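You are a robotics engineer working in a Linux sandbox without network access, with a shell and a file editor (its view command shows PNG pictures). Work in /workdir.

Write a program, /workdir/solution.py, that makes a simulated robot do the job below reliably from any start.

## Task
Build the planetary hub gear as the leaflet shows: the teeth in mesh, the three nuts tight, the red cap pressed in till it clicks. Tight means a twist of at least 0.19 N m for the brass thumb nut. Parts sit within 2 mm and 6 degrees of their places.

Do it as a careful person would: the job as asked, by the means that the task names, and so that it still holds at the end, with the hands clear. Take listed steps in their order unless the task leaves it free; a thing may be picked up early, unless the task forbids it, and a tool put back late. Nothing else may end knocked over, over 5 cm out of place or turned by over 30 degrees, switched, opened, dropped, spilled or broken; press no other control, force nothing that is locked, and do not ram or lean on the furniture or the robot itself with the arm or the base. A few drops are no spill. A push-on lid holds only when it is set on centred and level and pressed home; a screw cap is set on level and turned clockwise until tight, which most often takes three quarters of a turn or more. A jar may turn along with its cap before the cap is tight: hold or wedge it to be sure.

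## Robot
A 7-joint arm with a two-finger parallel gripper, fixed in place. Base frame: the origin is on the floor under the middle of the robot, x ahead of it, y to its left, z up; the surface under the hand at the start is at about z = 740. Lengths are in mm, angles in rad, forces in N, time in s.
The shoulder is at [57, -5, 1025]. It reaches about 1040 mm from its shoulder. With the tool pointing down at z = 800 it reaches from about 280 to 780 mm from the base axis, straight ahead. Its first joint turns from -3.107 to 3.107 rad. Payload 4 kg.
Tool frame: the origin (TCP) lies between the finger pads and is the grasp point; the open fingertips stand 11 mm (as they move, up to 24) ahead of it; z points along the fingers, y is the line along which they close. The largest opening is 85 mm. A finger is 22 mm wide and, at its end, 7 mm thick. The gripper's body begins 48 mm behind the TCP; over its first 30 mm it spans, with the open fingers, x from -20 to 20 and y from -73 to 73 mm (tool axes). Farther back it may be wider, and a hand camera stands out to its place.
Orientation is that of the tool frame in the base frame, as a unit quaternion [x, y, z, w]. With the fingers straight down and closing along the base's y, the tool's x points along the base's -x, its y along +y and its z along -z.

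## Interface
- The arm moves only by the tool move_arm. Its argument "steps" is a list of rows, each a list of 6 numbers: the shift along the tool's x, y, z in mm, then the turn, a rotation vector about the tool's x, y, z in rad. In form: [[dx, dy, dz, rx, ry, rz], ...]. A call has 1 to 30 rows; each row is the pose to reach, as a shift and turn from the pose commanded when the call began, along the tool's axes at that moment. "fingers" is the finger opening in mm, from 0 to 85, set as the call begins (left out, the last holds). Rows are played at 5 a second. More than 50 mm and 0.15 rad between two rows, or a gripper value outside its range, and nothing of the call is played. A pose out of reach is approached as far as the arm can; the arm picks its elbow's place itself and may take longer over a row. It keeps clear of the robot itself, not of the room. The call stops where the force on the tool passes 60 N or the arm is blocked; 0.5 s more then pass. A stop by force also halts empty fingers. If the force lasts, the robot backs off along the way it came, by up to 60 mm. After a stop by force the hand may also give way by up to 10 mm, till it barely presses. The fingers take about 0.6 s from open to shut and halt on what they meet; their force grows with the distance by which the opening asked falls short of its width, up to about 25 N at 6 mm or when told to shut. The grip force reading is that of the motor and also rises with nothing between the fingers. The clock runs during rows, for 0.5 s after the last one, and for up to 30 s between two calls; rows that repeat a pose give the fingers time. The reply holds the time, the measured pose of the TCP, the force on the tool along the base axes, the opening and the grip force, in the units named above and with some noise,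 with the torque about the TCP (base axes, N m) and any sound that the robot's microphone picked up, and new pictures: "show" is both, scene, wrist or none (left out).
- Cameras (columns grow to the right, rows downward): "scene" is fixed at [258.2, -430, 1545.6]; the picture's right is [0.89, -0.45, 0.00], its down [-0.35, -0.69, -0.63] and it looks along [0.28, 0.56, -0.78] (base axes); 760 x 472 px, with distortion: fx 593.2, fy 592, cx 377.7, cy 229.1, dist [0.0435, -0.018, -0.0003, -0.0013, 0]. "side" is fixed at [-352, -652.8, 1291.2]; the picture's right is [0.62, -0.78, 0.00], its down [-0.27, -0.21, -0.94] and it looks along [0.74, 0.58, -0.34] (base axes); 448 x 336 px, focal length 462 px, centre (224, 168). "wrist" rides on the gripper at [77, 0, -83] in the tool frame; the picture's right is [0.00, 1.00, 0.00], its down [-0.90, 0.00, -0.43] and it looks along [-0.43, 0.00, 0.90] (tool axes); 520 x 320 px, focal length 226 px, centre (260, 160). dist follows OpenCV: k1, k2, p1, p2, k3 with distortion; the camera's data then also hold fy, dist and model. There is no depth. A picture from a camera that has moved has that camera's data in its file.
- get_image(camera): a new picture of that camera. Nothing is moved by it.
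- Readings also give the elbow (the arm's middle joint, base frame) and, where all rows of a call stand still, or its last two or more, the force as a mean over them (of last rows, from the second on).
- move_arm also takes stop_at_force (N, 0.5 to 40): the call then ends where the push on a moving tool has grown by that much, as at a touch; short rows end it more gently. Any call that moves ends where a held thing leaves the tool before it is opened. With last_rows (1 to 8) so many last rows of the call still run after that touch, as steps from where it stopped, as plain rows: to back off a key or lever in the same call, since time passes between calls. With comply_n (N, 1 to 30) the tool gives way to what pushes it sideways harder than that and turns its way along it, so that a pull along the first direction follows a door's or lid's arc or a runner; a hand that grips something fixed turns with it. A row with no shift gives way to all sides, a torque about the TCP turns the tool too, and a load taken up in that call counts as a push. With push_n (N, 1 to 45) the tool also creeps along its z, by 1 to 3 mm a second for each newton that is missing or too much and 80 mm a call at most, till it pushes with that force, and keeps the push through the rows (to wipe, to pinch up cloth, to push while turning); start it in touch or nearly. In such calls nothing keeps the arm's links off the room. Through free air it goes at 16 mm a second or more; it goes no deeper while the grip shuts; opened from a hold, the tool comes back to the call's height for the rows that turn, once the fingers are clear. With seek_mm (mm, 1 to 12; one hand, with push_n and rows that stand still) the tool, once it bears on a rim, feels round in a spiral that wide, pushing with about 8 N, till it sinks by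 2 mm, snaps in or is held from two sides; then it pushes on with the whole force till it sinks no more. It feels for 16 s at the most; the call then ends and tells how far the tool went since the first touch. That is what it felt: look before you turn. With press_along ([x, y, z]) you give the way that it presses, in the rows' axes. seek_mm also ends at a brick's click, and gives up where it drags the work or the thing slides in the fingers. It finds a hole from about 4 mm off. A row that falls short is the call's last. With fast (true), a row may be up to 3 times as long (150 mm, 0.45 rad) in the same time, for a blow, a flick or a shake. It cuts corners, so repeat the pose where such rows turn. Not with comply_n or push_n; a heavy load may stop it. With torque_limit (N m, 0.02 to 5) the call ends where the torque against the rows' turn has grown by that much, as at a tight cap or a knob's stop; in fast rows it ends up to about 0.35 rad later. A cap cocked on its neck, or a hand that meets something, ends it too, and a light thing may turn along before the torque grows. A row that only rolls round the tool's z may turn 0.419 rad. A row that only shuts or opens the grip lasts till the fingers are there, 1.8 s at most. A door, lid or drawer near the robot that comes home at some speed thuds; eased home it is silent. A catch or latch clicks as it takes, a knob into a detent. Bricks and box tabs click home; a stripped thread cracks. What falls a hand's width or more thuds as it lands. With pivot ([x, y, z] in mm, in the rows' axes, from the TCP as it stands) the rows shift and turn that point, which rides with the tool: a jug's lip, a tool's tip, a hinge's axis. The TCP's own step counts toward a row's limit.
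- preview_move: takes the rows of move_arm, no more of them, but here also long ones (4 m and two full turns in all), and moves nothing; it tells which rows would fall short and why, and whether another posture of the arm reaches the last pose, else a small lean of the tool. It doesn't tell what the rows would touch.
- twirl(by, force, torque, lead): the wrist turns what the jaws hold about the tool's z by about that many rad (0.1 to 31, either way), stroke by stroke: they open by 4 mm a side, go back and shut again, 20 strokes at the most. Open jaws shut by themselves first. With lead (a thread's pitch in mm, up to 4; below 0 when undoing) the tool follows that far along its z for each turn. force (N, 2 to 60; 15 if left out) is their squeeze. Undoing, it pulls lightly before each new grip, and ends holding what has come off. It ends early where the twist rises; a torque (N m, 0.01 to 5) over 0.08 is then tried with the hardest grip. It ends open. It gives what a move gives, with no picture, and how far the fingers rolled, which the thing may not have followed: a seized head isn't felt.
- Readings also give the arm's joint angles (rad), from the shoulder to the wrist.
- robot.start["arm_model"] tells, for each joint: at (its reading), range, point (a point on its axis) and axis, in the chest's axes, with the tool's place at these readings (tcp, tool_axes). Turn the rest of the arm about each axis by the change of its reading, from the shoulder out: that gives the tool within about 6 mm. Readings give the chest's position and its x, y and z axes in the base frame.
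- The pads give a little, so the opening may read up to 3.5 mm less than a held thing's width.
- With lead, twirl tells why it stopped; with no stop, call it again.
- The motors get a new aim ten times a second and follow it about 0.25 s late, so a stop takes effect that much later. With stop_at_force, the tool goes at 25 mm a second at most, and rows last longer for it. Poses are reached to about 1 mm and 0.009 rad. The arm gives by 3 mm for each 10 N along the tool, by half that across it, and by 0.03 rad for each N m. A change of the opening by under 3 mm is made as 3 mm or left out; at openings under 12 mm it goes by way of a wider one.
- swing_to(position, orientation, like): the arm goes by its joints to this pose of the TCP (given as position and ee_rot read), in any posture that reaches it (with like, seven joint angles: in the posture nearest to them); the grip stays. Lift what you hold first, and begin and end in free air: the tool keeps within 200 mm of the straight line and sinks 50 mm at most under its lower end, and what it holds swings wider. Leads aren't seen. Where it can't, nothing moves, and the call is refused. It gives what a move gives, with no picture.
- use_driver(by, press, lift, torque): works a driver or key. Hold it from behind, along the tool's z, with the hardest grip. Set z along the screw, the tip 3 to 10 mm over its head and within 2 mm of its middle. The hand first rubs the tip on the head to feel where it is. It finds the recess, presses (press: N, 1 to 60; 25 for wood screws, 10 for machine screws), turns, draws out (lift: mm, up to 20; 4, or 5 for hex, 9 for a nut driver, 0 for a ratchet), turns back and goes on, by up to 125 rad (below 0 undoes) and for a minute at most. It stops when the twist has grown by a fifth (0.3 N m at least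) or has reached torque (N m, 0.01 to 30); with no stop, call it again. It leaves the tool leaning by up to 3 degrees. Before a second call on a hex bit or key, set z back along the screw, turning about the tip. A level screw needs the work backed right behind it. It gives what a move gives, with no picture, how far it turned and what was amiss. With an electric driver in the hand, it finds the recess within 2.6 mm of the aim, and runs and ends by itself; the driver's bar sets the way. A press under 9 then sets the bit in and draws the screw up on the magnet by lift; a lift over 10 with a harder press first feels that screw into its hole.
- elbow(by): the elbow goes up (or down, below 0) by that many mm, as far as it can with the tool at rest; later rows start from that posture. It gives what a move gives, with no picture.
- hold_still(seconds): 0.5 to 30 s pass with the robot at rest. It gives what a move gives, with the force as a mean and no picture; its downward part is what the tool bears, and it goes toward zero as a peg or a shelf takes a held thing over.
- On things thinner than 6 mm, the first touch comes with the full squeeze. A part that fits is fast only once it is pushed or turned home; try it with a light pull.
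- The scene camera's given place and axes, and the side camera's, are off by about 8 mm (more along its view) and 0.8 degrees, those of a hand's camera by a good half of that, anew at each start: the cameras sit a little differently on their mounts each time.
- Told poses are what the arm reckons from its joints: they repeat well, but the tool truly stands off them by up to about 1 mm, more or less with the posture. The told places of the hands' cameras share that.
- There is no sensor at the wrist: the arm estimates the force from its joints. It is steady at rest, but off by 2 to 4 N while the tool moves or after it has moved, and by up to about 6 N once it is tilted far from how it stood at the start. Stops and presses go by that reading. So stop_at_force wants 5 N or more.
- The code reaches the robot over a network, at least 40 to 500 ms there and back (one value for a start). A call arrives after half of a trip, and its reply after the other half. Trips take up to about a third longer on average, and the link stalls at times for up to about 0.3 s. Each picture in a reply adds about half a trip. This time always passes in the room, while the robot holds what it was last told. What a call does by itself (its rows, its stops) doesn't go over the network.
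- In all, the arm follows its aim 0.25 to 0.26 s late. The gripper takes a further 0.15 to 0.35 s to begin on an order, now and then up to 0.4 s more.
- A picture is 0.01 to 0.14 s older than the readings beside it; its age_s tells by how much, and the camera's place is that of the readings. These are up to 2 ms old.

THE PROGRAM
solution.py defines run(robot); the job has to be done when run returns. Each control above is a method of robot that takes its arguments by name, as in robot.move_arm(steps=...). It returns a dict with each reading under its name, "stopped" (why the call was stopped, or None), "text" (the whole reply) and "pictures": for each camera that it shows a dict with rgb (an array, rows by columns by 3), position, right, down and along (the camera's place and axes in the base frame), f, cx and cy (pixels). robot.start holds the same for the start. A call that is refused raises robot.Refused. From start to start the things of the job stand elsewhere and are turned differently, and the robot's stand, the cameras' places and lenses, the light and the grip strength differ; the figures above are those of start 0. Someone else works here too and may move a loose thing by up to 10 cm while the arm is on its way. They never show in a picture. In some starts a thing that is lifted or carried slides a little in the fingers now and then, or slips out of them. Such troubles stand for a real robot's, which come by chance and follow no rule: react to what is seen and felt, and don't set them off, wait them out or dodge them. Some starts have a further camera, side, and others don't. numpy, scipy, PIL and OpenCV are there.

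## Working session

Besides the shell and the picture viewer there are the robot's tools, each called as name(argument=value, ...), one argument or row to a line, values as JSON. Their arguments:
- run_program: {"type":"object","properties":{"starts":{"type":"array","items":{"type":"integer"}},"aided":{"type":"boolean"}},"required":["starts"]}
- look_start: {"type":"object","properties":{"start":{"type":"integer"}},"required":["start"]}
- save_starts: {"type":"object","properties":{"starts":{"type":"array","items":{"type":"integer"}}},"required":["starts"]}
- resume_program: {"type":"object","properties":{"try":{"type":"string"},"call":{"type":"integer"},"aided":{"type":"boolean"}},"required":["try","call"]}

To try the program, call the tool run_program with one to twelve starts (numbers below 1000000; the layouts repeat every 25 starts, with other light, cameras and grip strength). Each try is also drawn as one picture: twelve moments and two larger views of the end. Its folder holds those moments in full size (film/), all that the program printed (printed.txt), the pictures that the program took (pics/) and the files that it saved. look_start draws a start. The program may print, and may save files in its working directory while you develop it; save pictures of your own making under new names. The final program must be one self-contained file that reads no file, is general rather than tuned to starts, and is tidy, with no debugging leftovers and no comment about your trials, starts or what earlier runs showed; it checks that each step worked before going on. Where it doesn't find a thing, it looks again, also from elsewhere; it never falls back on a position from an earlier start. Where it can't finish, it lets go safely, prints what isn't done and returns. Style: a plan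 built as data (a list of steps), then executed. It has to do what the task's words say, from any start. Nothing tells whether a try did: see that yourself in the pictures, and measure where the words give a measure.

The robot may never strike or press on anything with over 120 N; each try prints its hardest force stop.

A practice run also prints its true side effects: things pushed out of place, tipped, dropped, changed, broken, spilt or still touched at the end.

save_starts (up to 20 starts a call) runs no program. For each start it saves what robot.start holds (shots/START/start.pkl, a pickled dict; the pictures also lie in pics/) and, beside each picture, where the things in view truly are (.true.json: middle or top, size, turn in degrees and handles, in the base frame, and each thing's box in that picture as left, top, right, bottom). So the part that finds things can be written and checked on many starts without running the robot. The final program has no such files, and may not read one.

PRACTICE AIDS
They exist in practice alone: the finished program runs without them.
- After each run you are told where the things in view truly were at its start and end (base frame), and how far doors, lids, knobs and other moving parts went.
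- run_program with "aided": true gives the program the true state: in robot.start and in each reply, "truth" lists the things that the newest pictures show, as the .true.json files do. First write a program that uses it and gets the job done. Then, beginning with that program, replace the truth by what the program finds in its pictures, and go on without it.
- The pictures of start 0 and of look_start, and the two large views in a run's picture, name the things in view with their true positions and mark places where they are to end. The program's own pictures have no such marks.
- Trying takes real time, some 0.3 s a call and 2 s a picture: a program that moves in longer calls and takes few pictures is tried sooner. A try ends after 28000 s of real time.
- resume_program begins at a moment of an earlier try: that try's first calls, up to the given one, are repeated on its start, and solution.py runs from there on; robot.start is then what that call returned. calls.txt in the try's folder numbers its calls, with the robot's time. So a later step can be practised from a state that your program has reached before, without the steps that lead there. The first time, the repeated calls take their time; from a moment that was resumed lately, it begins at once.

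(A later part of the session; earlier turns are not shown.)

```bash
cd /workdir && cat src/a_head.py src/c_arm.py src/d_parts.py
```

```text
"""Builds the planetary hub gear with the wrist camera as the only eye.

Lengths are in mm and angles in rad. Heights of parts are counted from the bench top.
"""
from dataclasses import dataclass, field, replace
from typing import Callable

import cv2
import numpy as np
from scipy.linalg import null_space
from scipy.ndimage import distance_transform_edt, gaussian_filter1d, map_coordinates
from scipy.optimize import least_squares
from scipy.spatial.transform import Rotation

THIRD = 2 * np.pi / 3
UP = np.array([0.0, 0.0, 1.0])

# The carrier.
DECK_Z, DECK_R = 12.2, 63.9
FLOOR_Z = 15.0
HOLE_CIRCLE, HOLE_R = 33.75, 5.05
STUD_CIRCLE, STUD_Z, STUD_R = 37.0, 56.0, 2.05
PILLAR_Z, PILLAR_R = 43.0, 6.5
POST_Z, POST_R = 39.0, 3.65

# The pin block and the washer rack.
BLOCK_LENGTH, BLOCK_WIDTH, BLOCK_HEIGHT, PIN_PITCH = 130.0, 40.0, 18.0, 44.0
RACK_WIDTH, RACK_HEIGHT, WASHER_PITCH = 56.0, 10.0, 46.0


class Trouble(Exception):
    """A step did not work."""


def wrap(angle, period=2 * np.pi):
    return (angle + period / 2) % period - period / 2


def polar(radius, angle):
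    return radius * np.array([np.cos(angle), np.sin(angle)])


def norm(vector, axis=-1):
    return np.linalg.norm(vector, axis=axis)


def circle(centre, radius, z, count=48):
    angles = np.arange(count) * 2 * np.pi / count
    return np.c_[np.asarray(centre)[:2] + polar(radius, angles).T, np.full(count, z)]


# ---------------------------------------------------------------- moving

SHOULDER = np.array([60.0, 0.0, 1025.0])
CAMERA = np.array([77.0, 0.0, -83.0])       # in the tool's axes
WRIST_BACK = 310.0
WRIST_REACH, LOADED_REACH = 722.0, 700.0    # from the shoulder; the second with a heavy part
FINGER_HALF_WIDTH = 11.0
GIVE = 0.3                                  # mm for each N along the tool


def attitude(yaw, lean=0.0):
    """The tool's axes with the camera towards `yaw` and the fingers leaning that way from straight down."""
    return Rotation.from_euler("ZY", [yaw, -lean]).as_matrix() @ np.diag([1.0, -1.0, -1.0])


def bearing(xy):
    return np.arctan2(xy[1] - SHOULDER[1], xy[0] - SHOULDER[0])


def tip_length(gap):
    return np.interp(gap, [20, 26, 40, 60, 85], [24.1, 23.8, 22.5, 18.8, 10.8])


@dataclass
class Pose:
    place: np.ndarray
    yaw: float
    lean: float = 0.0

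    def axes(self):
        return attitude(self.yaw, self.lean)

    def shifted(self, shift):
        return Pose(self.place + shift, self.yaw, self.lean)

    def at_height(self, z):
        return Pose(np.r_[self.place[:2], z], self.yaw, self.lean)

    def way_to(self, end, step=45.0, eased=False):
        """Poses on the straight way to `end`, a row apart."""
        rows = max(norm(end.place - self.place) / step, np.hypot(end.yaw - self.yaw, end.lean - self.lean) / 0.13)
        count = int(np.ceil(max(rows, 1)))
        shares = np.arange(1, count + 1) / count
        if eased and rows > 0.2:
            shares = np.r_[shares[:-1], 1 - 0.25 / count, 1]
        return [Pose(self.place + (end.place - self.place) * s, self.yaw + (end.yaw - self.yaw) * s,
                     self.lean + (end.lean - self.lean) * s) for s in shares]

    def stretch(self):
        return norm(self.place - WRIST_BACK * self.axes()[:, 2] - SHOULDER)

    def in_reach(self, reach=WRIST_REACH):
        heading = bearing(self.place)
        inward = -np.sin(self.lean) * np.cos(self.yaw - heading)
        return 300 < self.stretch() < reach and abs(self.yaw - heading) < 2.5 and inward < 0.4

    def drawn_back(self, radius=np.inf, reach=WRIST_REACH):
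        """The pose moved towards the shoulder until it is in reach and no farther out than `radius`."""
        out = self.place[:2] - SHOULDER[:2]
        pose = self.shifted(np.r_[out * (min(1.0, radius / norm(out)) - 1), 0])
        while pose.stretch() > reach:
            pose = pose.shifted(np.r_[-2 * out / norm(out), 0])
        return pose

    def tips(self, gap):
        """The height of the fingers' lowest corner."""
        return self.place[2] - tip_length(gap) * np.cos(self.lean) - FINGER_HALF_WIDTH * abs(np.sin(self.lean))

    def hand(self, gap):
        """Upright cylinders (x, y, radius, bottom) that cover the hand."""
        spheres = hand_spheres(gap)
        middles = spheres[:, :3] @ self.axes().T + self.place
        return np.c_[middles[:, :2], spheres[:, 3], middles[:, 2] - spheres[:, 3]]


def way_along(route, step, eased=False):
    return [pose for start, end in zip(route, route[1:]) for pose in start.way_to(end, step, eased)]


def hand_spheres(gap):
    """Spheres (x, y, z, radius) in the tool's axes that cover the hand."""
    tip, half = tip_length(gap), gap / 2
    spheres = [(83, 0, -96, 26), (-48, 0, -130, 25), (0, 0, -110, 45), (0, 0, -180, 47), (0, 0, -250, 47)]
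    for side in (-1, 1):
        spheres += [(62, 28 * side, -150, 28), (0, 45 * side, -62, 28), (0, (half + 16) * side, tip - 50, 18)]
        spheres += [(x, (half + thick) * side, tip - back, thick)
                    for x in (-7.5, 0, 7.5) for back, thick in ((3.5, 3.5), (14, 4.5), (28, 6))]
    return np.array(spheres)


def clearance(poses, gap, obstacles):
    """How far the hand stays from some upright cylinders (x, y, radius, top)."""
    hand = np.vstack([pose.hand(gap) for pose in poses])
    near = obstacles[norm(obstacles[:, None, :2] - [pose.place[:2] for pose in poses]).min(1) < 330]
    aside = norm(hand[:, None, :2] - near[:, :2]) - near[:, 2] - hand[:, 2:3]
    return np.maximum(aside, hand[:, 3:] - near[:, 3]).min(initial=200)


class Arm:
    """Moves the tool to poses in the base frame and keeps the latest readings.

    Rows count from the commanded pose, which no reading tells: the tool only stands near it.
    So it is reckoned from the rows that were sent and drawn slowly towards the readings.
    """

    def __init__(self, robot):
        self.robot = robot
        self.mount = np.zeros(6)
        self.sounds = []
        self.note(robot.start)

    def note(self, reply, aim=None):
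        """Takes in a reply; `aim` is the pose that was commanded, if it is known."""
        self.reply, self.gap = reply, reply["finger_gap"]
        self.place, self.axes = np.array(reply["position"], float), Rotation.from_quat(reply["ee_rot"]).as_matrix()
        if reply.get("heard"):
            self.sounds.append(str(reply["heard"]))
        if aim is None:
            yaw = np.arctan2(self.axes[0, 1], -self.axes[1, 1])
            near = bearing(self.place) + 1.3 * reply["joint angles"][6]
            self.pose = Pose(self.place, near + wrap(yaw - near), np.arcsin(self.axes[2, 0]))
            self.aim_place, self.aim_axes, self.readings = self.place, self.axes, 1
            return
        miss, twist = self.place - aim.place, Rotation.from_matrix(self.axes @ aim.axes().T).as_rotvec()
        self.readings += 1
        gain = max(1 / self.readings, 0.2) * (norm(miss) < 2.0 and norm(twist) < 0.02)
        self.pose, self.aim_place = aim, aim.place + gain * miss
        self.aim_axes = Rotation.from_rotvec(gain * twist).as_matrix() @ aim.axes()

    def send(self, poses, **options):
        """Plays poses as rows. Returns why the arm stopped early, or None."""
        for first in range(0, len(poses), 22):
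            chunk = poses[first:first + 22]
            rows = [[*self.aim_axes.T @ (p.place - self.aim_place),
                     *Rotation.from_matrix(self.aim_axes.T @ p.axes()).as_rotvec()] for p in chunk]
            reply = self.robot.move_arm(steps=np.round(rows, 4).tolist(), **options)
            self.note(reply, None if reply["stopped"] else chunk[-1])
            if reply["stopped"]:
                return reply["stopped"]
        return None

    def stay(self, **options):
        """A row that leaves the commanded pose as it is."""
        kept = self.aim_place, self.aim_axes, self.readings
        self.note(self.robot.move_arm(steps=[[0.0] * 6], **options), self.pose)
        self.aim_place, self.aim_axes, self.readings = kept

    def go(self, *route, step=45.0, eased=True, **options):
        """Straight moves through free air, from pose to pose."""
        way, end = way_along([self.pose, *route], step, eased), route[-1]
        for _ in range(3):
            stopped = self.send(way, **options)
            if stopped:
                raise Trouble(f"a move ended early ({stopped})")
            if norm(self.place - end.place) > 2.0:
                self.stay()
            if norm(self.place - end.place) <= 2.0 and norm(self.axes - end.axes(), None) < 0.04:
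                return
            trace("reaim", (self.place - end.place).round(1), round(norm(self.axes - end.axes(), None), 3), self.reply["contact_force"])
            self.note(self.reply)
            way = self.pose.way_to(end, 10.0)
        raise Trouble("the hand does not get to its place")

    def feel(self, z, force=6.0, step=1.5):
        """Goes straight down or up to a height, unless something bears first. Returns whether it did."""
        start = self.pose
        stopped = self.send(start.way_to(start.at_height(z), step), stop_at_force=force)
        if stopped:
            self.note(self.reply, start.at_height(self.place[2]))
        return bool(stopped)

    def roll(self, by, step=0.41, wait=0, **options):
        """Turns the upright tool about its axis, anticlockwise from above. Returns whether it was stopped."""
        count = int(np.clip(np.ceil(abs(by) / step), 1, 30 - wait))
        rows = [[0.0] * 6] * wait + [[0, 0, 0, 0, 0, -by * (k + 1) / count] for k in range(count)]
        start = self.pose
        reply = self.robot.move_arm(steps=rows, **options)
        self.note(reply, None if reply["stopped"] or "push_n" in options else Pose(start.place, start.yaw + by))
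        return bool(reply["stopped"])

    def seek(self, force, width):
        """Feels round for an opening under the held part, then takes the push off again."""
        down = np.round(-self.axes[2], 3).tolist()
        self.note(self.robot.move_arm(steps=[[0.0] * 6], push_n=force, seek_mm=width, press_along=down))
        trace("seek", self.place, self.reply["contact_force"], self.reply["text"].split("chest axes")[-1][60:])
        self.ease_off(force)

    def ease_off(self, force):
        """Draws the commanded pose back by as much as the arm gives under a push."""
        self.note(self.robot.move_arm(steps=[[*GIVE * force * self.axes[2], 0, 0, 0]]))

    def look(self, **options):
        self.stay(show="wrist", **options)
        view = View(self.reply["pictures"]["wrist"], self.mount)
        tip, half = tip_length(self.gap), self.gap / 2
        for side in (-1, 1):
            for xs, ys, zs in (((-12, 12), (half - 1, half + 11), (tip + 1.5, tip - 40)),
                               ((-19, 19), (12, half + 35), (tip - 36, -60))):
                view.hide(np.array([(x, side * y, z) for x in xs for y in ys for z in zs]) @ self.axes.T + self.place)
        return view

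    def wrist_flipped(self):
        """Whether the wrist is bent backwards, which leaves an upright tool too little roll one way."""
        return self.reply["joint angles"][5] < 0

    def unfold(self, end):
        """Swings to a pose with the elbow up and the last joint in the middle of its range."""
        heading = bearing(end.place)
        like = [heading, 0.15, 0.0, 1.9, 0.0, 0.9, end.yaw - heading]
        orientation = Rotation.from_matrix(end.axes()).as_quat().tolist()
        self.note(self.robot.swing_to(position=end.place.tolist(), orientation=orientation, like=like))


# ---------------------------------------------------------------- the parts

@dataclass
class Kind:
    """A kind of part. Heights count from its underside; `rest` and `seat` from the bench to its underside."""
    profile: list       # cylinders (radius, from, to) along its axis
    bore: float
    colour: str
    width: float        # between the jaws
    grip_z: float       # of the fingertips
    seat: float         # in the build
    rims: list
    rest: float = 0.0   # where it is laid out
    teeth: int = 0
    tooth_radii: tuple = ()
    tooth_z: float = 0.0

    def __post_init__(self):
        self.radius, self.height = max(self.profile)[0], self.profile[-1][2]
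        self.flat, self.heavy = self.radius > self.height, self.radius > 40
        self.reach = LOADED_REACH if self.heavy else WRIST_REACH
        self.least_upright = 0.8 if self.heavy else -0.01 if len(self.profile) == 1 else -1.0

    def depth(self, upright):
        """How far it reaches below its middle; `upright` is the upward part of its axis."""
        aslant = np.sqrt(max(0.0, 1 - upright ** 2))
        return max(radius * aslant - (z - self.height / 2) * upright for radius, *ends in self.profile for z in ends)

    def solids(self, xy, base):
        return [(*xy, radius, base + top) for radius, _, top in self.profile]

    def phase(self, view, xy, base):
        return tooth_phase(view, xy, base + self.tooth_z, self.tooth_radii, self.teeth)


def thrice(rim, distance, angle):
    return [replace(rim, offset=(distance, angle + k * THIRD)) for k in range(3)]


def raised(rim, by):
    return replace(rim, z=rim.z + by)


DECK = Rim(DECK_R, DECK_Z, "grey", 1)
POST = Rim(POST_R, POST_Z, "grey", 1)
HOLES = thrice(Rim(HOLE_R, FLOOR_Z, "grey", -1), HOLE_CIRCLE, 0.0)
STUDS = thrice(Rim(STUD_R, STUD_Z, "grey", 1), STUD_CIRCLE, THIRD / 2)
COVER_HOLES = (thrice(Rim(5.5, 5, "blue", -1), HOLE_CIRCLE, 0.0)
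               + thrice(Rim(3.6, 5, "blue", -1), STUD_CIRCLE, THIRD / 2))

CARRIER = Kind([(70, 0, DECK_Z), (49.5, DECK_Z, FLOOR_Z), (5, FLOOR_Z, POST_Z)], 0, "steel", 10, 20, 0, [DECK])
RING = Kind([(62, 0, 19)], 52, "black", 12, 1.2, DECK_Z,
            [Rim(62, 19, "grey", -1, facing=-1), Rim(62, 0, "grey", -1, facing=1)],
            teeth=42, tooth_radii=(52.5, 55), tooth_z=19)
PIN = Kind([(5, 0, 44)], 0, "drab", 10, 31, 3.3, [Rim(3.5, 44, "grey", 1)], rest=4)
WASHER = Kind([(13, 0, 2)], 5.6, "yellow", 25.5, -2.5, FLOOR_Z, [Rim(12.8, 2, "warm", 1), Rim(5.6, 2, "warm", -1)], rest=15)
PLANET = Kind([(20.3, 0, 14), (10, 14, 24)], 5.3, "drab", 20, 16, 17, [Rim(5.35, 24, "grey", -1)],
              teeth=15, tooth_radii=(16.5, 18.5), tooth_z=14)
SUN = Kind([(16.5, 0, 14), (9.3, 14, 24)], 5.3, "yellow", 18.5, 16, 17, [Rim(5.35, 24, "grey", -1)],
           teeth=12, tooth_radii=(13, 15), tooth_z=14)
COVER = Kind([(47, 0, 5), (17.5, 5, 18)], 10, "blue", 35, 7, 42.5, [Rim(47.2, 5, "blue", 1)])
NUT = Kind([(7, 0, 12), (12.3, 12, 22)], 2.8, "yellow", 24.3, 14, 48.0, [Rim(3.1, 22, "grey", -1), Rim(12, 22, "warm", 1)])
CAP = Kind([(10.5, 0, 6), (15, 6, 14.5), (12.5, 14.5, 18)], 0, "red", 29.7, 9, 54.5, [Rim(14.3, 14, "red", 1)])
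KINDS = {"carrier": CARRIER, "ring": RING, "pin": PIN, "washer": WASHER, "planet": PLANET, "sun": SUN,
         "cover": COVER, "nut": NUT, "cap": CAP}

RING_WALL_R = 55.6          # the middle of the ring's wall
NUT_LEAD = 1.0              # of its thread
NUT_TIPS = 63.5             # fingertips that turn a nut pass over the cover's boss
NUT_TWIST = 0.4             # N m at the wrist that end a stroke: well over the 0.19 asked and the reading's noise


@dataclass(eq=False)
class Thing:
    """A loose part; `xy` is under its middle and `base` is the height of its lowest point."""
    name: str
    xy: np.ndarray
    base: float
    score: float = 9.0
    laid_out: bool = False      # seen standing where it was laid out
    axis: np.ndarray = field(default_factory=UP.copy)       # None while it is not known how it lies
    turn: float = 0.0
    measured: bool = False

    @property
    def kind(self):
        return KINDS[self.name]

    def stands(self):
        return self.axis is not None and self.axis[2] == 1

    def middle(self, floor):
        return np.r_[self.xy, floor + self.base + self.kind.depth(self.axis[2])]

    def solids(self):
        kind = self.kind
        if self.stands():
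            return kind.solids(self.xy, self.base)
        return [(*self.xy, np.hypot(kind.radius, kind.height / 2), self.base + kind.height)]

    def unsettle(self):
        self.axis, self.laid_out, self.measured = None, False, False

    def settle(self, middle, axis, floor):
        """Takes on a fitted pose, rounded to standing or lying where it is close to that."""
        self.xy, self.axis, self.base = middle[:2], axis, middle[2] - floor - self.kind.depth(axis[2])
        if self.base < 3.5:
            self.base = 0.0
            if abs(axis[2]) < 0.26:
                self.axis = np.r_[axis[:2] / norm(axis[:2]), 0.0]
        if abs(axis[2]) > (0.95 if self.base == 0 and not self.kind.flat else 0.99):
            self.axis = UP * np.sign(axis[2])
```

```bash
cd /workdir && cat src/f_hand.py
```

```text
# ---------------------------------------------------------------- handling parts

# Survey views: heading from the shoulder, the camera's distance from it, and the tool's lean.
SURVEY = [(0.7, 420, 0.2), (-0.1, 420, 0.2), (-0.28, 560, 0.44), (0.28, 560, 0.44), (0.8, 560, 0.44),
          (0.7, 650, 0.73), (0.25, 650, 0.73), (-0.2, 650, 0.73)]
# The leans at which the hand works close to the bench; the first and the last are a right angle apart.
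LEANS = np.r_[-0.52, -0.25, np.arange(8) * 0.15]


@dataclass
class Grip:
    pose: Pose
    width: float
    set_lean: float     # with which the part is put down or in


@dataclass
class Held:
    """A part in the fingers; `middle` and `axis` are in the tool's axes, and `turn` counts from its yaw."""
    thing: Thing
    grip: Grip
    middle: np.ndarray
    axis: np.ndarray
    turn: float


class Handler(Scene):
    """Finds loose parts, takes them, carries them and sets them upright."""

    def __init__(self, robot):
        super().__init__()
        self.arm, self.held = Arm(robot), None
        self.doubted, self.failed_grips = [], []

    # ------------------------------------------------------------ getting about

    def held_place(self, pose):
        """Where the held part is with the tool at a pose: under its middle, and the height of its lowest point."""
        middle = pose.place + pose.axes() @ self.held.middle
        return middle[:2], middle[2] - self.floor - self.held.thing.kind.depth(pose.axes()[2] @ self.held.axis)

    def hold_pose(self, xy, base, yaw):
        """The tool's pose that puts the held part's middle over a point and its lowest point at a height."""
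        pose = Pose(np.zeros(3), yaw, self.held.grip.set_lean)
        now_xy, now_base = self.held_place(pose)
        return pose.shifted(np.r_[xy - now_xy, base - now_base])

    def cruise_height(self):
        """The height of the tool at which the fingers and what they hold pass over everything."""
        top = max([STUD_Z] + [solid[3] for solid in self.build_solids()]) + 10
        return max(self.floor + top + 24, self.hold_pose(np.zeros(2), top, 0.0).place[2] if self.held else 0)

    def lifted(self, pose, solids):
        """The pose at the least height at which the hand and its part pass well over what is below."""
        kind, (xy, base) = self.held.thing.kind, self.held_place(pose)
        bodies = np.vstack([pose.hand(self.arm.gap), (*xy, np.hypot(kind.radius, kind.height / 2), self.floor + base)])
        near = norm(bodies[:, None, :2] - solids[:, :2]) < bodies[:, 2:3] + solids[:, 2] + 28
        ground = np.where(near, solids[:, 3], self.floor + 22).max(1, initial=self.floor + 22)
        return pose.shifted(UP * (ground + 10 - bodies[:, 3]).max())

    def begin_high(self, pose):
        """Rises, draws back and swings into the usual posture at a pose high over the near bench."""
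        arm = self.arm
        arm.go(arm.pose.at_height(max(arm.place[2], self.cruise_height())).drawn_back())
        arm.go(arm.pose.drawn_back(480).at_height(max(arm.place[2], self.floor + 240)), fingers=20)
        arm.unfold(pose)

    def travel(self, end, **options):
        """Goes to a pose. An empty hand that is to stand upright gets there in the usual posture."""
        for arrived in (False, True):
            if not self.held and end.lean == 0 and self.arm.wrist_flipped():
                gap, heading = self.arm.gap, bearing(self.arm.place)
                self.begin_high(Pose(np.r_[SHOULDER[:2] + polar(420, heading), self.floor + 260], heading))
                options.setdefault("fingers", gap)
            elif arrived:
                return
            self.cross(end, **options)

    def cross(self, end, **options):
        """Goes up, across and down, drawing back towards the robot where the leaflet is in the way.

        A part is carried over bare bench where that can be, and no higher than needed.
        """
        arm, kind = self.arm, self.held.thing.kind if self.held else None
        reach = kind.reach if kind else WRIST_REACH
        z = max(self.cruise_height(), min(arm.pose.place[2], end.place[2]))
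        up, over = (p.at_height(max(z, p.place[2])).drawn_back(reach=reach) for p in (arm.pose, end))
        routes = [[up, over]] + [[up, up.drawn_back(r, reach), over.drawn_back(r, reach), over] for r in (620, 520)]
        step = 45.0 if not kind else 22.0 if kind.heavy else 32.0
        carried = kind and norm(up.place - over.place) > 100
        if carried:
            middle = up.way_to(over, 10.0)
            middle = middle[len(middle) // 2]
            via = self.detour(self.held_place(up)[0], self.held_place(over)[0], kind.radius)
            routes.insert(0, [up, middle.shifted(np.r_[via - self.held_place(middle)[0], 0]), over])
            solids = self.solids()
            routes = [[self.lifted(p, solids).drawn_back(reach=reach) for p in [up, *way_along(route, 0.9 * step)]]
                      for route in routes]
        for route in routes:
            if clearance(way_along(route, 32.0), arm.gap, self.leaflet) >= 12:
                break
        else:
            route = max(routes, key=lambda r: round(clearance(way_along(r, 32.0), arm.gap, self.leaflet)))
        if carried:
            arm.go(*route, step=step, eased=False)
            route = []
        elif options.get("fingers", 99) < arm.gap - 3 and up.place[2] > arm.place[2] + 15:
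            arm.go(route.pop(0))
        route = [arm.pose, *route, end]
        legs = [b for a, b in zip(route, route[1:]) if norm(a.place - b.place) + abs(a.yaw - b.yaw) + abs(a.lean - b.lean) > 0.01]
        arm.go(*legs or [end], step=step, **options)
        self.check_hold()

    def check_hold(self):
        if self.held and abs(self.arm.gap - self.held.grip.width) > 4.5:
            raise Trouble(f"the {self.held.thing.name} slipped in the fingers")

    def eye_pose(self, xy, yaw, lean, tips, back=55.0):
        """A pose that has a point of the bench well in view, with the fingertips at least so high."""
        pose = Pose(np.r_[xy - polar(back * np.clip(1 - lean, 0.4, 1), yaw), self.floor + tips + 24], yaw, lean).drawn_back()
        obstacles = self.obstacles()
        for _ in range(8):
            if clearance([pose], self.arm.gap, obstacles) > 8:
                break
            pose = pose.shifted(8 * UP).drawn_back()
        return pose

    def touch(self, xy, yaw, height, gap=0.0, above=5.0):
        """Feels with the fingertips for a top near a height, and returns the height that they got to."""
        over = Pose(np.r_[xy, self.floor + height + tip_length(gap) + above], yaw)
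        self.travel(over, fingers=gap)
        self.arm.feel(over.place[2] - above - 6, step=1.0)
        return self.arm.place[2] - tip_length(gap) - self.floor

    # ------------------------------------------------------------ finding parts

    def survey(self, twist=0.0):
        """Takes pictures of the whole bench."""
        arm, views = self.arm, []
        for heading, radius, lean in SURVEY:
            yaw = heading + twist
            pose = Pose(np.r_[SHOULDER[:2] + polar(radius, yaw), self.floor + 330] - attitude(yaw, lean) @ CAMERA, yaw, lean)
            if not views:
                self.begin_high(pose)
            arm.go(pose)
            views.append(arm.look())
        self.map_bench(views)
        return views

    def wanted_names(self):
        return list({s.part: None for s in PLAN if s.part != "carrier" and (s.part, s.index) not in self.built})

    def measure(self, thing):
        """Brings the place and turn of a standing part up to date from close by; says whether it is there."""
        kind, base, grip = thing.kind, self.floor + thing.base, self.choose_grip(replace(thing, measured=True), thing).pose
        tips = thing.base + kind.height + (50 if kind.heavy else 20)
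        for rise, back in ((0, 40 if kind.heavy else 55), (25, 25)):
            self.travel(self.eye_pose(thing.xy, grip.yaw, grip.lean, tips + rise, back), fingers=kind.width + 10)
            view = self.arm.look()
            (pose, share), clear = fit_rims(view, kind.rims, thing.xy, base, 12.0 if kind.heavy else 8.0), 1.0
            if kind.teeth:
                pose[2], clear = kind.phase(view, pose, base)
            if kind is COVER:
                pose, share = fit_turned(view, kind.rims + COVER_HOLES, pose, base)
            trace("measure", thing.name, pose.round(2), (pose[:2] - thing.xy).round(1), round(share, 2), round(clear, 2))
            thing.measured = share >= 0.6 and clear >= 0.4
            if thing.measured:
                thing.xy, thing.turn = pose[:2], pose[2]
                break
        return thing.measured

    def locate(self, thing):
        """Finds how a part lies that is somewhere near its noted place; says whether it is there."""
        kind = thing.kind
        twins = [t.xy for t in self.things if t.name == thing.name and t is not thing and t.base == 0 and t.laid_out]
        twins += [self.seat(name, index) for name, index in self.built if name == thing.name]
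        solids = np.vstack([self.solids(thing), *[(*xy, 0.7 * kind.radius + 3, np.inf) for xy in twins]])
        for _ in range(2):
            near, yaw, views = thing.xy, bearing(thing.xy), []
            lean = next((k for k in LEANS[2:] if Pose(np.r_[near, self.floor + 100], yaw, k).stretch() < 700), LEANS[-1])
            for aside, back in ((80, 40), (0, -10), (-80, 40)):
                self.travel(self.eye_pose(near + polar(aside, yaw + np.pi / 2), yaw, lean, 48 + kind.radius, back), fingers=0)
                views.append(self.arm.look())
            colours = [colour_layers(view, self.hue)[kind.colour] for view in views]
            score, middle, axis = fit_outline(views, colours, kind, near, self.floor, solids)
            trace("LOCATE", thing.name, round(score, 2), near.round(), (middle - self.floor * UP).round(1), axis.round(2), _keep(self, thing, views, solids, middle))
            if score < 0.9:
                return False
            thing.settle(middle, axis, self.floor)
            if norm(thing.xy - near) < 25:
                break
        return True

    def inspect(self, thing):
        """Learns enough about a noted part to take it; says whether it is there."""
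        if thing.stands() and self.measure(thing):
            return True
        if thing.laid_out or not self.locate(thing):
            return False
        if thing.stands() and (thing.base == 0 or thing.kind is WASHER):
            self.measure(thing)
        return True

    def doubts(self, thing):
        return sum(name == thing.name and norm(xy - thing.xy) < 15 for name, xy in self.doubted)

    def find(self, name):
        """Goes to a loose part of that kind and looks at it. If it is not as noted, the bench is searched anew."""
        for twist in (None, 0.12, -0.12):
            if twist is not None:
                views = self.survey(twist)
                self.take_stock(views, self.wanted_names(), name)
                self.things += self.strays(views, name)
            noted = sorted((t for t in self.things if t.name == name), key=lambda t: self.doubts(t) - t.score)
            for thing in noted[:1 if twist is None else 4]:
                if (twist is not None or self.doubts(thing) < 3) and self.inspect(thing):
                    self.things = [t for t in self.things if t.axis is not None or t.score > 1]
                    return thing
                self.doubted.append((name, thing.xy))
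                self.things.remove(thing)
        raise Trouble(f"no {name} was found")

    # ------------------------------------------------------------ choosing a grip

    def usual_grips(self, thing, yaw, lean, set_lean):
        """Grips on a part that is more or less upright: by its hub, head or edge, or by the ring's wall."""
        kind, axes = thing.kind, attitude(yaw, lean)
        point = thing.middle(self.floor) + (kind.grip_z - kind.height / 2) * thing.axis
        back = np.interp(lean, [0, 0.3 if kind is WASHER else 0.8], [FINGER_HALF_WIDTH, 1])
        place = point - np.r_[polar(back, yaw), 0] + axes @ [FINGER_HALF_WIDTH, 0, -tip_length(kind.width)]
        walls = [side * RING_WALL_R * axes[:, 1] for side in (1, -1)] if kind is RING else [np.zeros(3)]
        return [Grip(Pose(place + wall - (wall @ thing.axis) * UP, yaw, lean), kind.width, set_lean) for wall in walls]

    def fallen_grip(self, thing, yaw, lean, set_lean):
        """A grip across the widest place of a part, with the fingers off the ground now and when it is put down."""
        kind, axes, middle = thing.kind, attitude(yaw, lean), thing.middle(self.floor)
        radius, low, high = max(kind.profile)
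        tips = middle + (low + high - kind.height) / 2 * thing.axis + 6 * axes[:, 2]
        for up in (UP, axes @ attitude(yaw, set_lean)[2]):
            lowest = up @ (tips - middle) - FINGER_HALF_WIDTH * abs(up @ axes[:, 0])
            tips = tips + up * max(0.0, 0.7 - kind.depth(up @ thing.axis) - lowest)
        return Grip(Pose(tips - tip_length(2 * radius) * axes[:, 2], yaw, lean), 2 * radius, set_lean)

    def grips(self, thing):
        """Yields the grips for a part, each with a cost for the handling that it leaves to be done."""
        kind, heading = thing.kind, bearing(thing.xy)
        on_rack = kind is WASHER and thing.laid_out     # its ribs leave the edge free only along the rack
        along = self.rack_angle + np.pi / 2 if on_rack else np.arctan2(thing.axis[1], thing.axis[0])
        yaws = heading + wrap(along - heading, np.pi) + np.pi * np.arange(-1, 2)
        for yaw in yaws if on_rack else np.r_[yaws, heading + 0.26 * np.arange(-9, 10)]:
            askew = abs(thing.axis[:2] @ polar(1, yaw + np.pi / 2))
            tilt = np.arctan2(thing.axis[:2] @ polar(1, yaw), thing.axis[2])
            for lean in LEANS if askew < 0.3 else []:
                cost = abs(yaw - heading) + 5 * abs(lean) + 30 * askew
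                if thing.axis[2] > 0.88 or kind.flat:
                    # A washer on a flat top is pinched best by the corners of leaning fingers.
                    if lean >= (0.25 if kind is WASHER and not on_rack else 0):
                        cost += 25 * (lean > 0 and thing.measured and kind is not WASHER)
                        set_lean = np.clip(lean + tilt, LEANS[0], LEANS[-1])
                        yield from ((cost, grip) for grip in self.usual_grips(thing, yaw, lean, set_lean))
                    continue
                turns = [(0, tilt)] + [(15, wrap(tilt + side)) for side in (np.pi / 2, -np.pi / 2) if abs(tilt) > 2.2]
                more, turn = next(((more, turn) for more, turn in turns if LEANS[0] - 0.2 < lean + turn < LEANS[-1] + 0.2), (30, 0))
                yield cost + more, self.fallen_grip(thing, yaw, lean, np.clip(lean + turn, LEANS[0], LEANS[-1]))

    def choose_grip(self, thing, noted=None):
        """The grip that is easiest, keeps clear of other things and has not failed before."""
        obstacles, reach = self.obstacles(noted or thing, thing.base), thing.kind.reach

        def rating(option):
            cost, grip = option
            pose = grip.pose
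            room = clearance([pose, pose.shifted(25 * UP)], grip.width + 10, obstacles)
            failed = sum(norm(p.place - pose.place) < 20 and abs(p.yaw - pose.yaw) + abs(p.lean - pose.lean) < 0.3
                         for p in self.failed_grips)
            return 3 * min(room, 3) + min(room, 12) - cost - 10 * failed

        options = [(cost, g) for cost, g in self.grips(thing) if g.pose.in_reach(reach) and g.pose.shifted(18 * UP).in_reach(reach)]
        if not options:
            self.doubted.append((thing.name, thing.xy))
            raise Trouble(f"the {thing.name} is out of reach")
        return max(options, key=rating)[1]

    # ------------------------------------------------------------ taking and putting down

    def grasp(self, thing, grip):
        """Closes the fingers on a part and lifts it a little."""
        arm, kind, pose = self.arm, thing.kind, grip.pose
        top = thing.middle(self.floor)[2] + kind.depth(-thing.axis[2])
        above = pose.shifted(UP * (top - pose.tips(grip.width) + 5))
        if thing.measured and abs(pose.yaw - arm.pose.yaw) < 0.3:
            arm.go(above.at_height(max(arm.pose.place[2], above.place[2])).drawn_back(), above)
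        else:
            self.travel(above, fingers=grip.width + 12)
        pinch = kind is WASHER and not thing.laid_out
        touched = arm.feel(pose.place[2] - 2 * pinch, 8.0, 1.0 if pinch else 3.0)
        if touched and arm.place[2] > pose.place[2] + (2.5 if thing.measured and not pinch else 6):
            raise Trouble(f"the fingers met something on the way to the {thing.name}")
        if touched and pinch:
            thing.base = arm.pose.tips(grip.width) - self.floor
            arm.send([arm.pose.shifted(-12 * GIVE * UP)])
        arm.stay(fingers=0)
        middle, axis = arm.axes.T @ (thing.middle(self.floor) - arm.place), arm.axes.T @ thing.axis
        trace("grip", thing.name, middle.round(2), arm.gap, arm.reply["gripper_force"], arm.reply["contact_force"], round(pose.yaw - bearing(thing.xy), 2), round(pose.lean, 2), round(grip.set_lean, 2))
        if abs(arm.gap - grip.width) > 3.2:
            arm.stay(fingers=grip.width + 12)
            raise Trouble(f"the fingers missed the {thing.name}")
        middle[1], axis[1] = np.sign(middle[1]) * RING_WALL_R if kind is RING else 0, 0
        self.held = Held(thing, grip, middle, axis / norm(axis), thing.turn - pose.yaw)
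        self.things.remove(thing)
        if thing.base == 0:
            self.mark(thing.xy, kind.radius + 15, True)
        if thing.laid_out:
            self.doubted += [(thing.name, thing.xy)] * 2
        arm.go(pose.shifted(18 * UP), step=5.0)
        self.check_hold()

    def pick(self, name):
        """Takes a part so that it can be put in. One that is far off or has fallen is first stood up near by."""
        for _ in range(5):
            thing = self.find(name)
            grip = self.choose_grip(thing)
            try:
                self.grasp(thing, grip)
            except Trouble:
                if not self.held:
                    self.failed_grips.append(grip.pose)
                    self.doubted.append((name, thing.xy))
                    thing.unsettle()
                raise
            if thing.measured and (grip.pose.lean == 0 or name == "washer"):
                return
            self.put_down()
        raise Trouble(f"the {name} does not come to stand")

    def free_place(self):
        """A bare spot and a yaw for putting the held part down, with room for the hand to take it again."""
        held, obstacles = self.held, self.obstacles()
        kind, spots = held.thing.kind, self.easy_spots()
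        ratings = np.minimum(self.room(spots) - kind.radius, 50) - 0.02 * norm(spots - self.arm.place[:2])
        fallen = held.thing.axis[2] < 0.88
        options = []
        for k in np.argsort(-ratings)[:12]:
            for yaw in bearing(spots[k]) + np.array([-1.2, 1.2] if fallen else [0, -0.8, 0.8]):
                poses = [self.hold_pose(spots[k], 0.0, yaw)]
                poses += [Pose(np.r_[spots[k], self.floor + 22], yaw, lean) for lean in LEANS[[0, -1]] if fallen]
                room = clearance(poses, held.grip.width + 10, obstacles)
                rating = ratings[k] + 2 * min(room, 12) - 2 * abs(yaw - bearing(spots[k]))
                options.append((rating - 99 * sum(not pose.in_reach(kind.reach) for pose in poses), k, yaw))
        _, k, yaw = max(options)
        return spots[k], yaw

    def put_down(self):
        """Sets the held part on the bare bench."""
        spot, yaw = self.free_place()
        pose = self.hold_pose(spot, 0.0, yaw)
        upright = pose.axes()[2] @ self.held.axis > 0.95
        self.travel(pose.shifted(14 * UP))
        self.arm.feel(pose.place[2] - 6)
        self.check_hold()
        trace("put down", self.held.thing.name, spot, round(self.arm.place[2] - pose.place[2], 1), round(yaw - bearing(spot), 2), round(pose.lean, 2), upright)
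        thing = self.let_go(0.0)
        self.mark(spot, thing.kind.radius + 5, False)
        if upright and abs(self.arm.pose.lean - pose.lean) < 0.1:
            thing.axis = UP

    def let_go(self, base, margin=6.0):
        """Opens the fingers and lifts them. The part is noted as loose, lying in a way not yet known."""
        arm, held = self.arm, self.held
        thing = Thing(held.thing.name, self.held_place(arm.pose)[0], base, axis=None)
        arm.stay(fingers=held.grip.width + margin)
        self.things.append(thing)
        self.held = None
        arm.go(arm.pose.shifted(24 * UP).drawn_back(), step=10.0)
        return thing

    def empty_hand(self):
        """Puts down what the fingers still hold, or notes where a part that slipped out may lie."""
        arm, held = self.arm, self.held
        if not held:
            return
        arm.stay(fingers=0)
        if arm.gap > 1.2:
            held.grip.width = arm.gap
            self.put_down()
            return
        xy = self.held_place(arm.pose)[0]
        behind = held.thing.xy - xy
        self.things.append(Thing(held.thing.name, xy + behind * min(1.0, 20 / (norm(behind) + 1e-6)), 0.0, axis=None))
        self.held = None
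```

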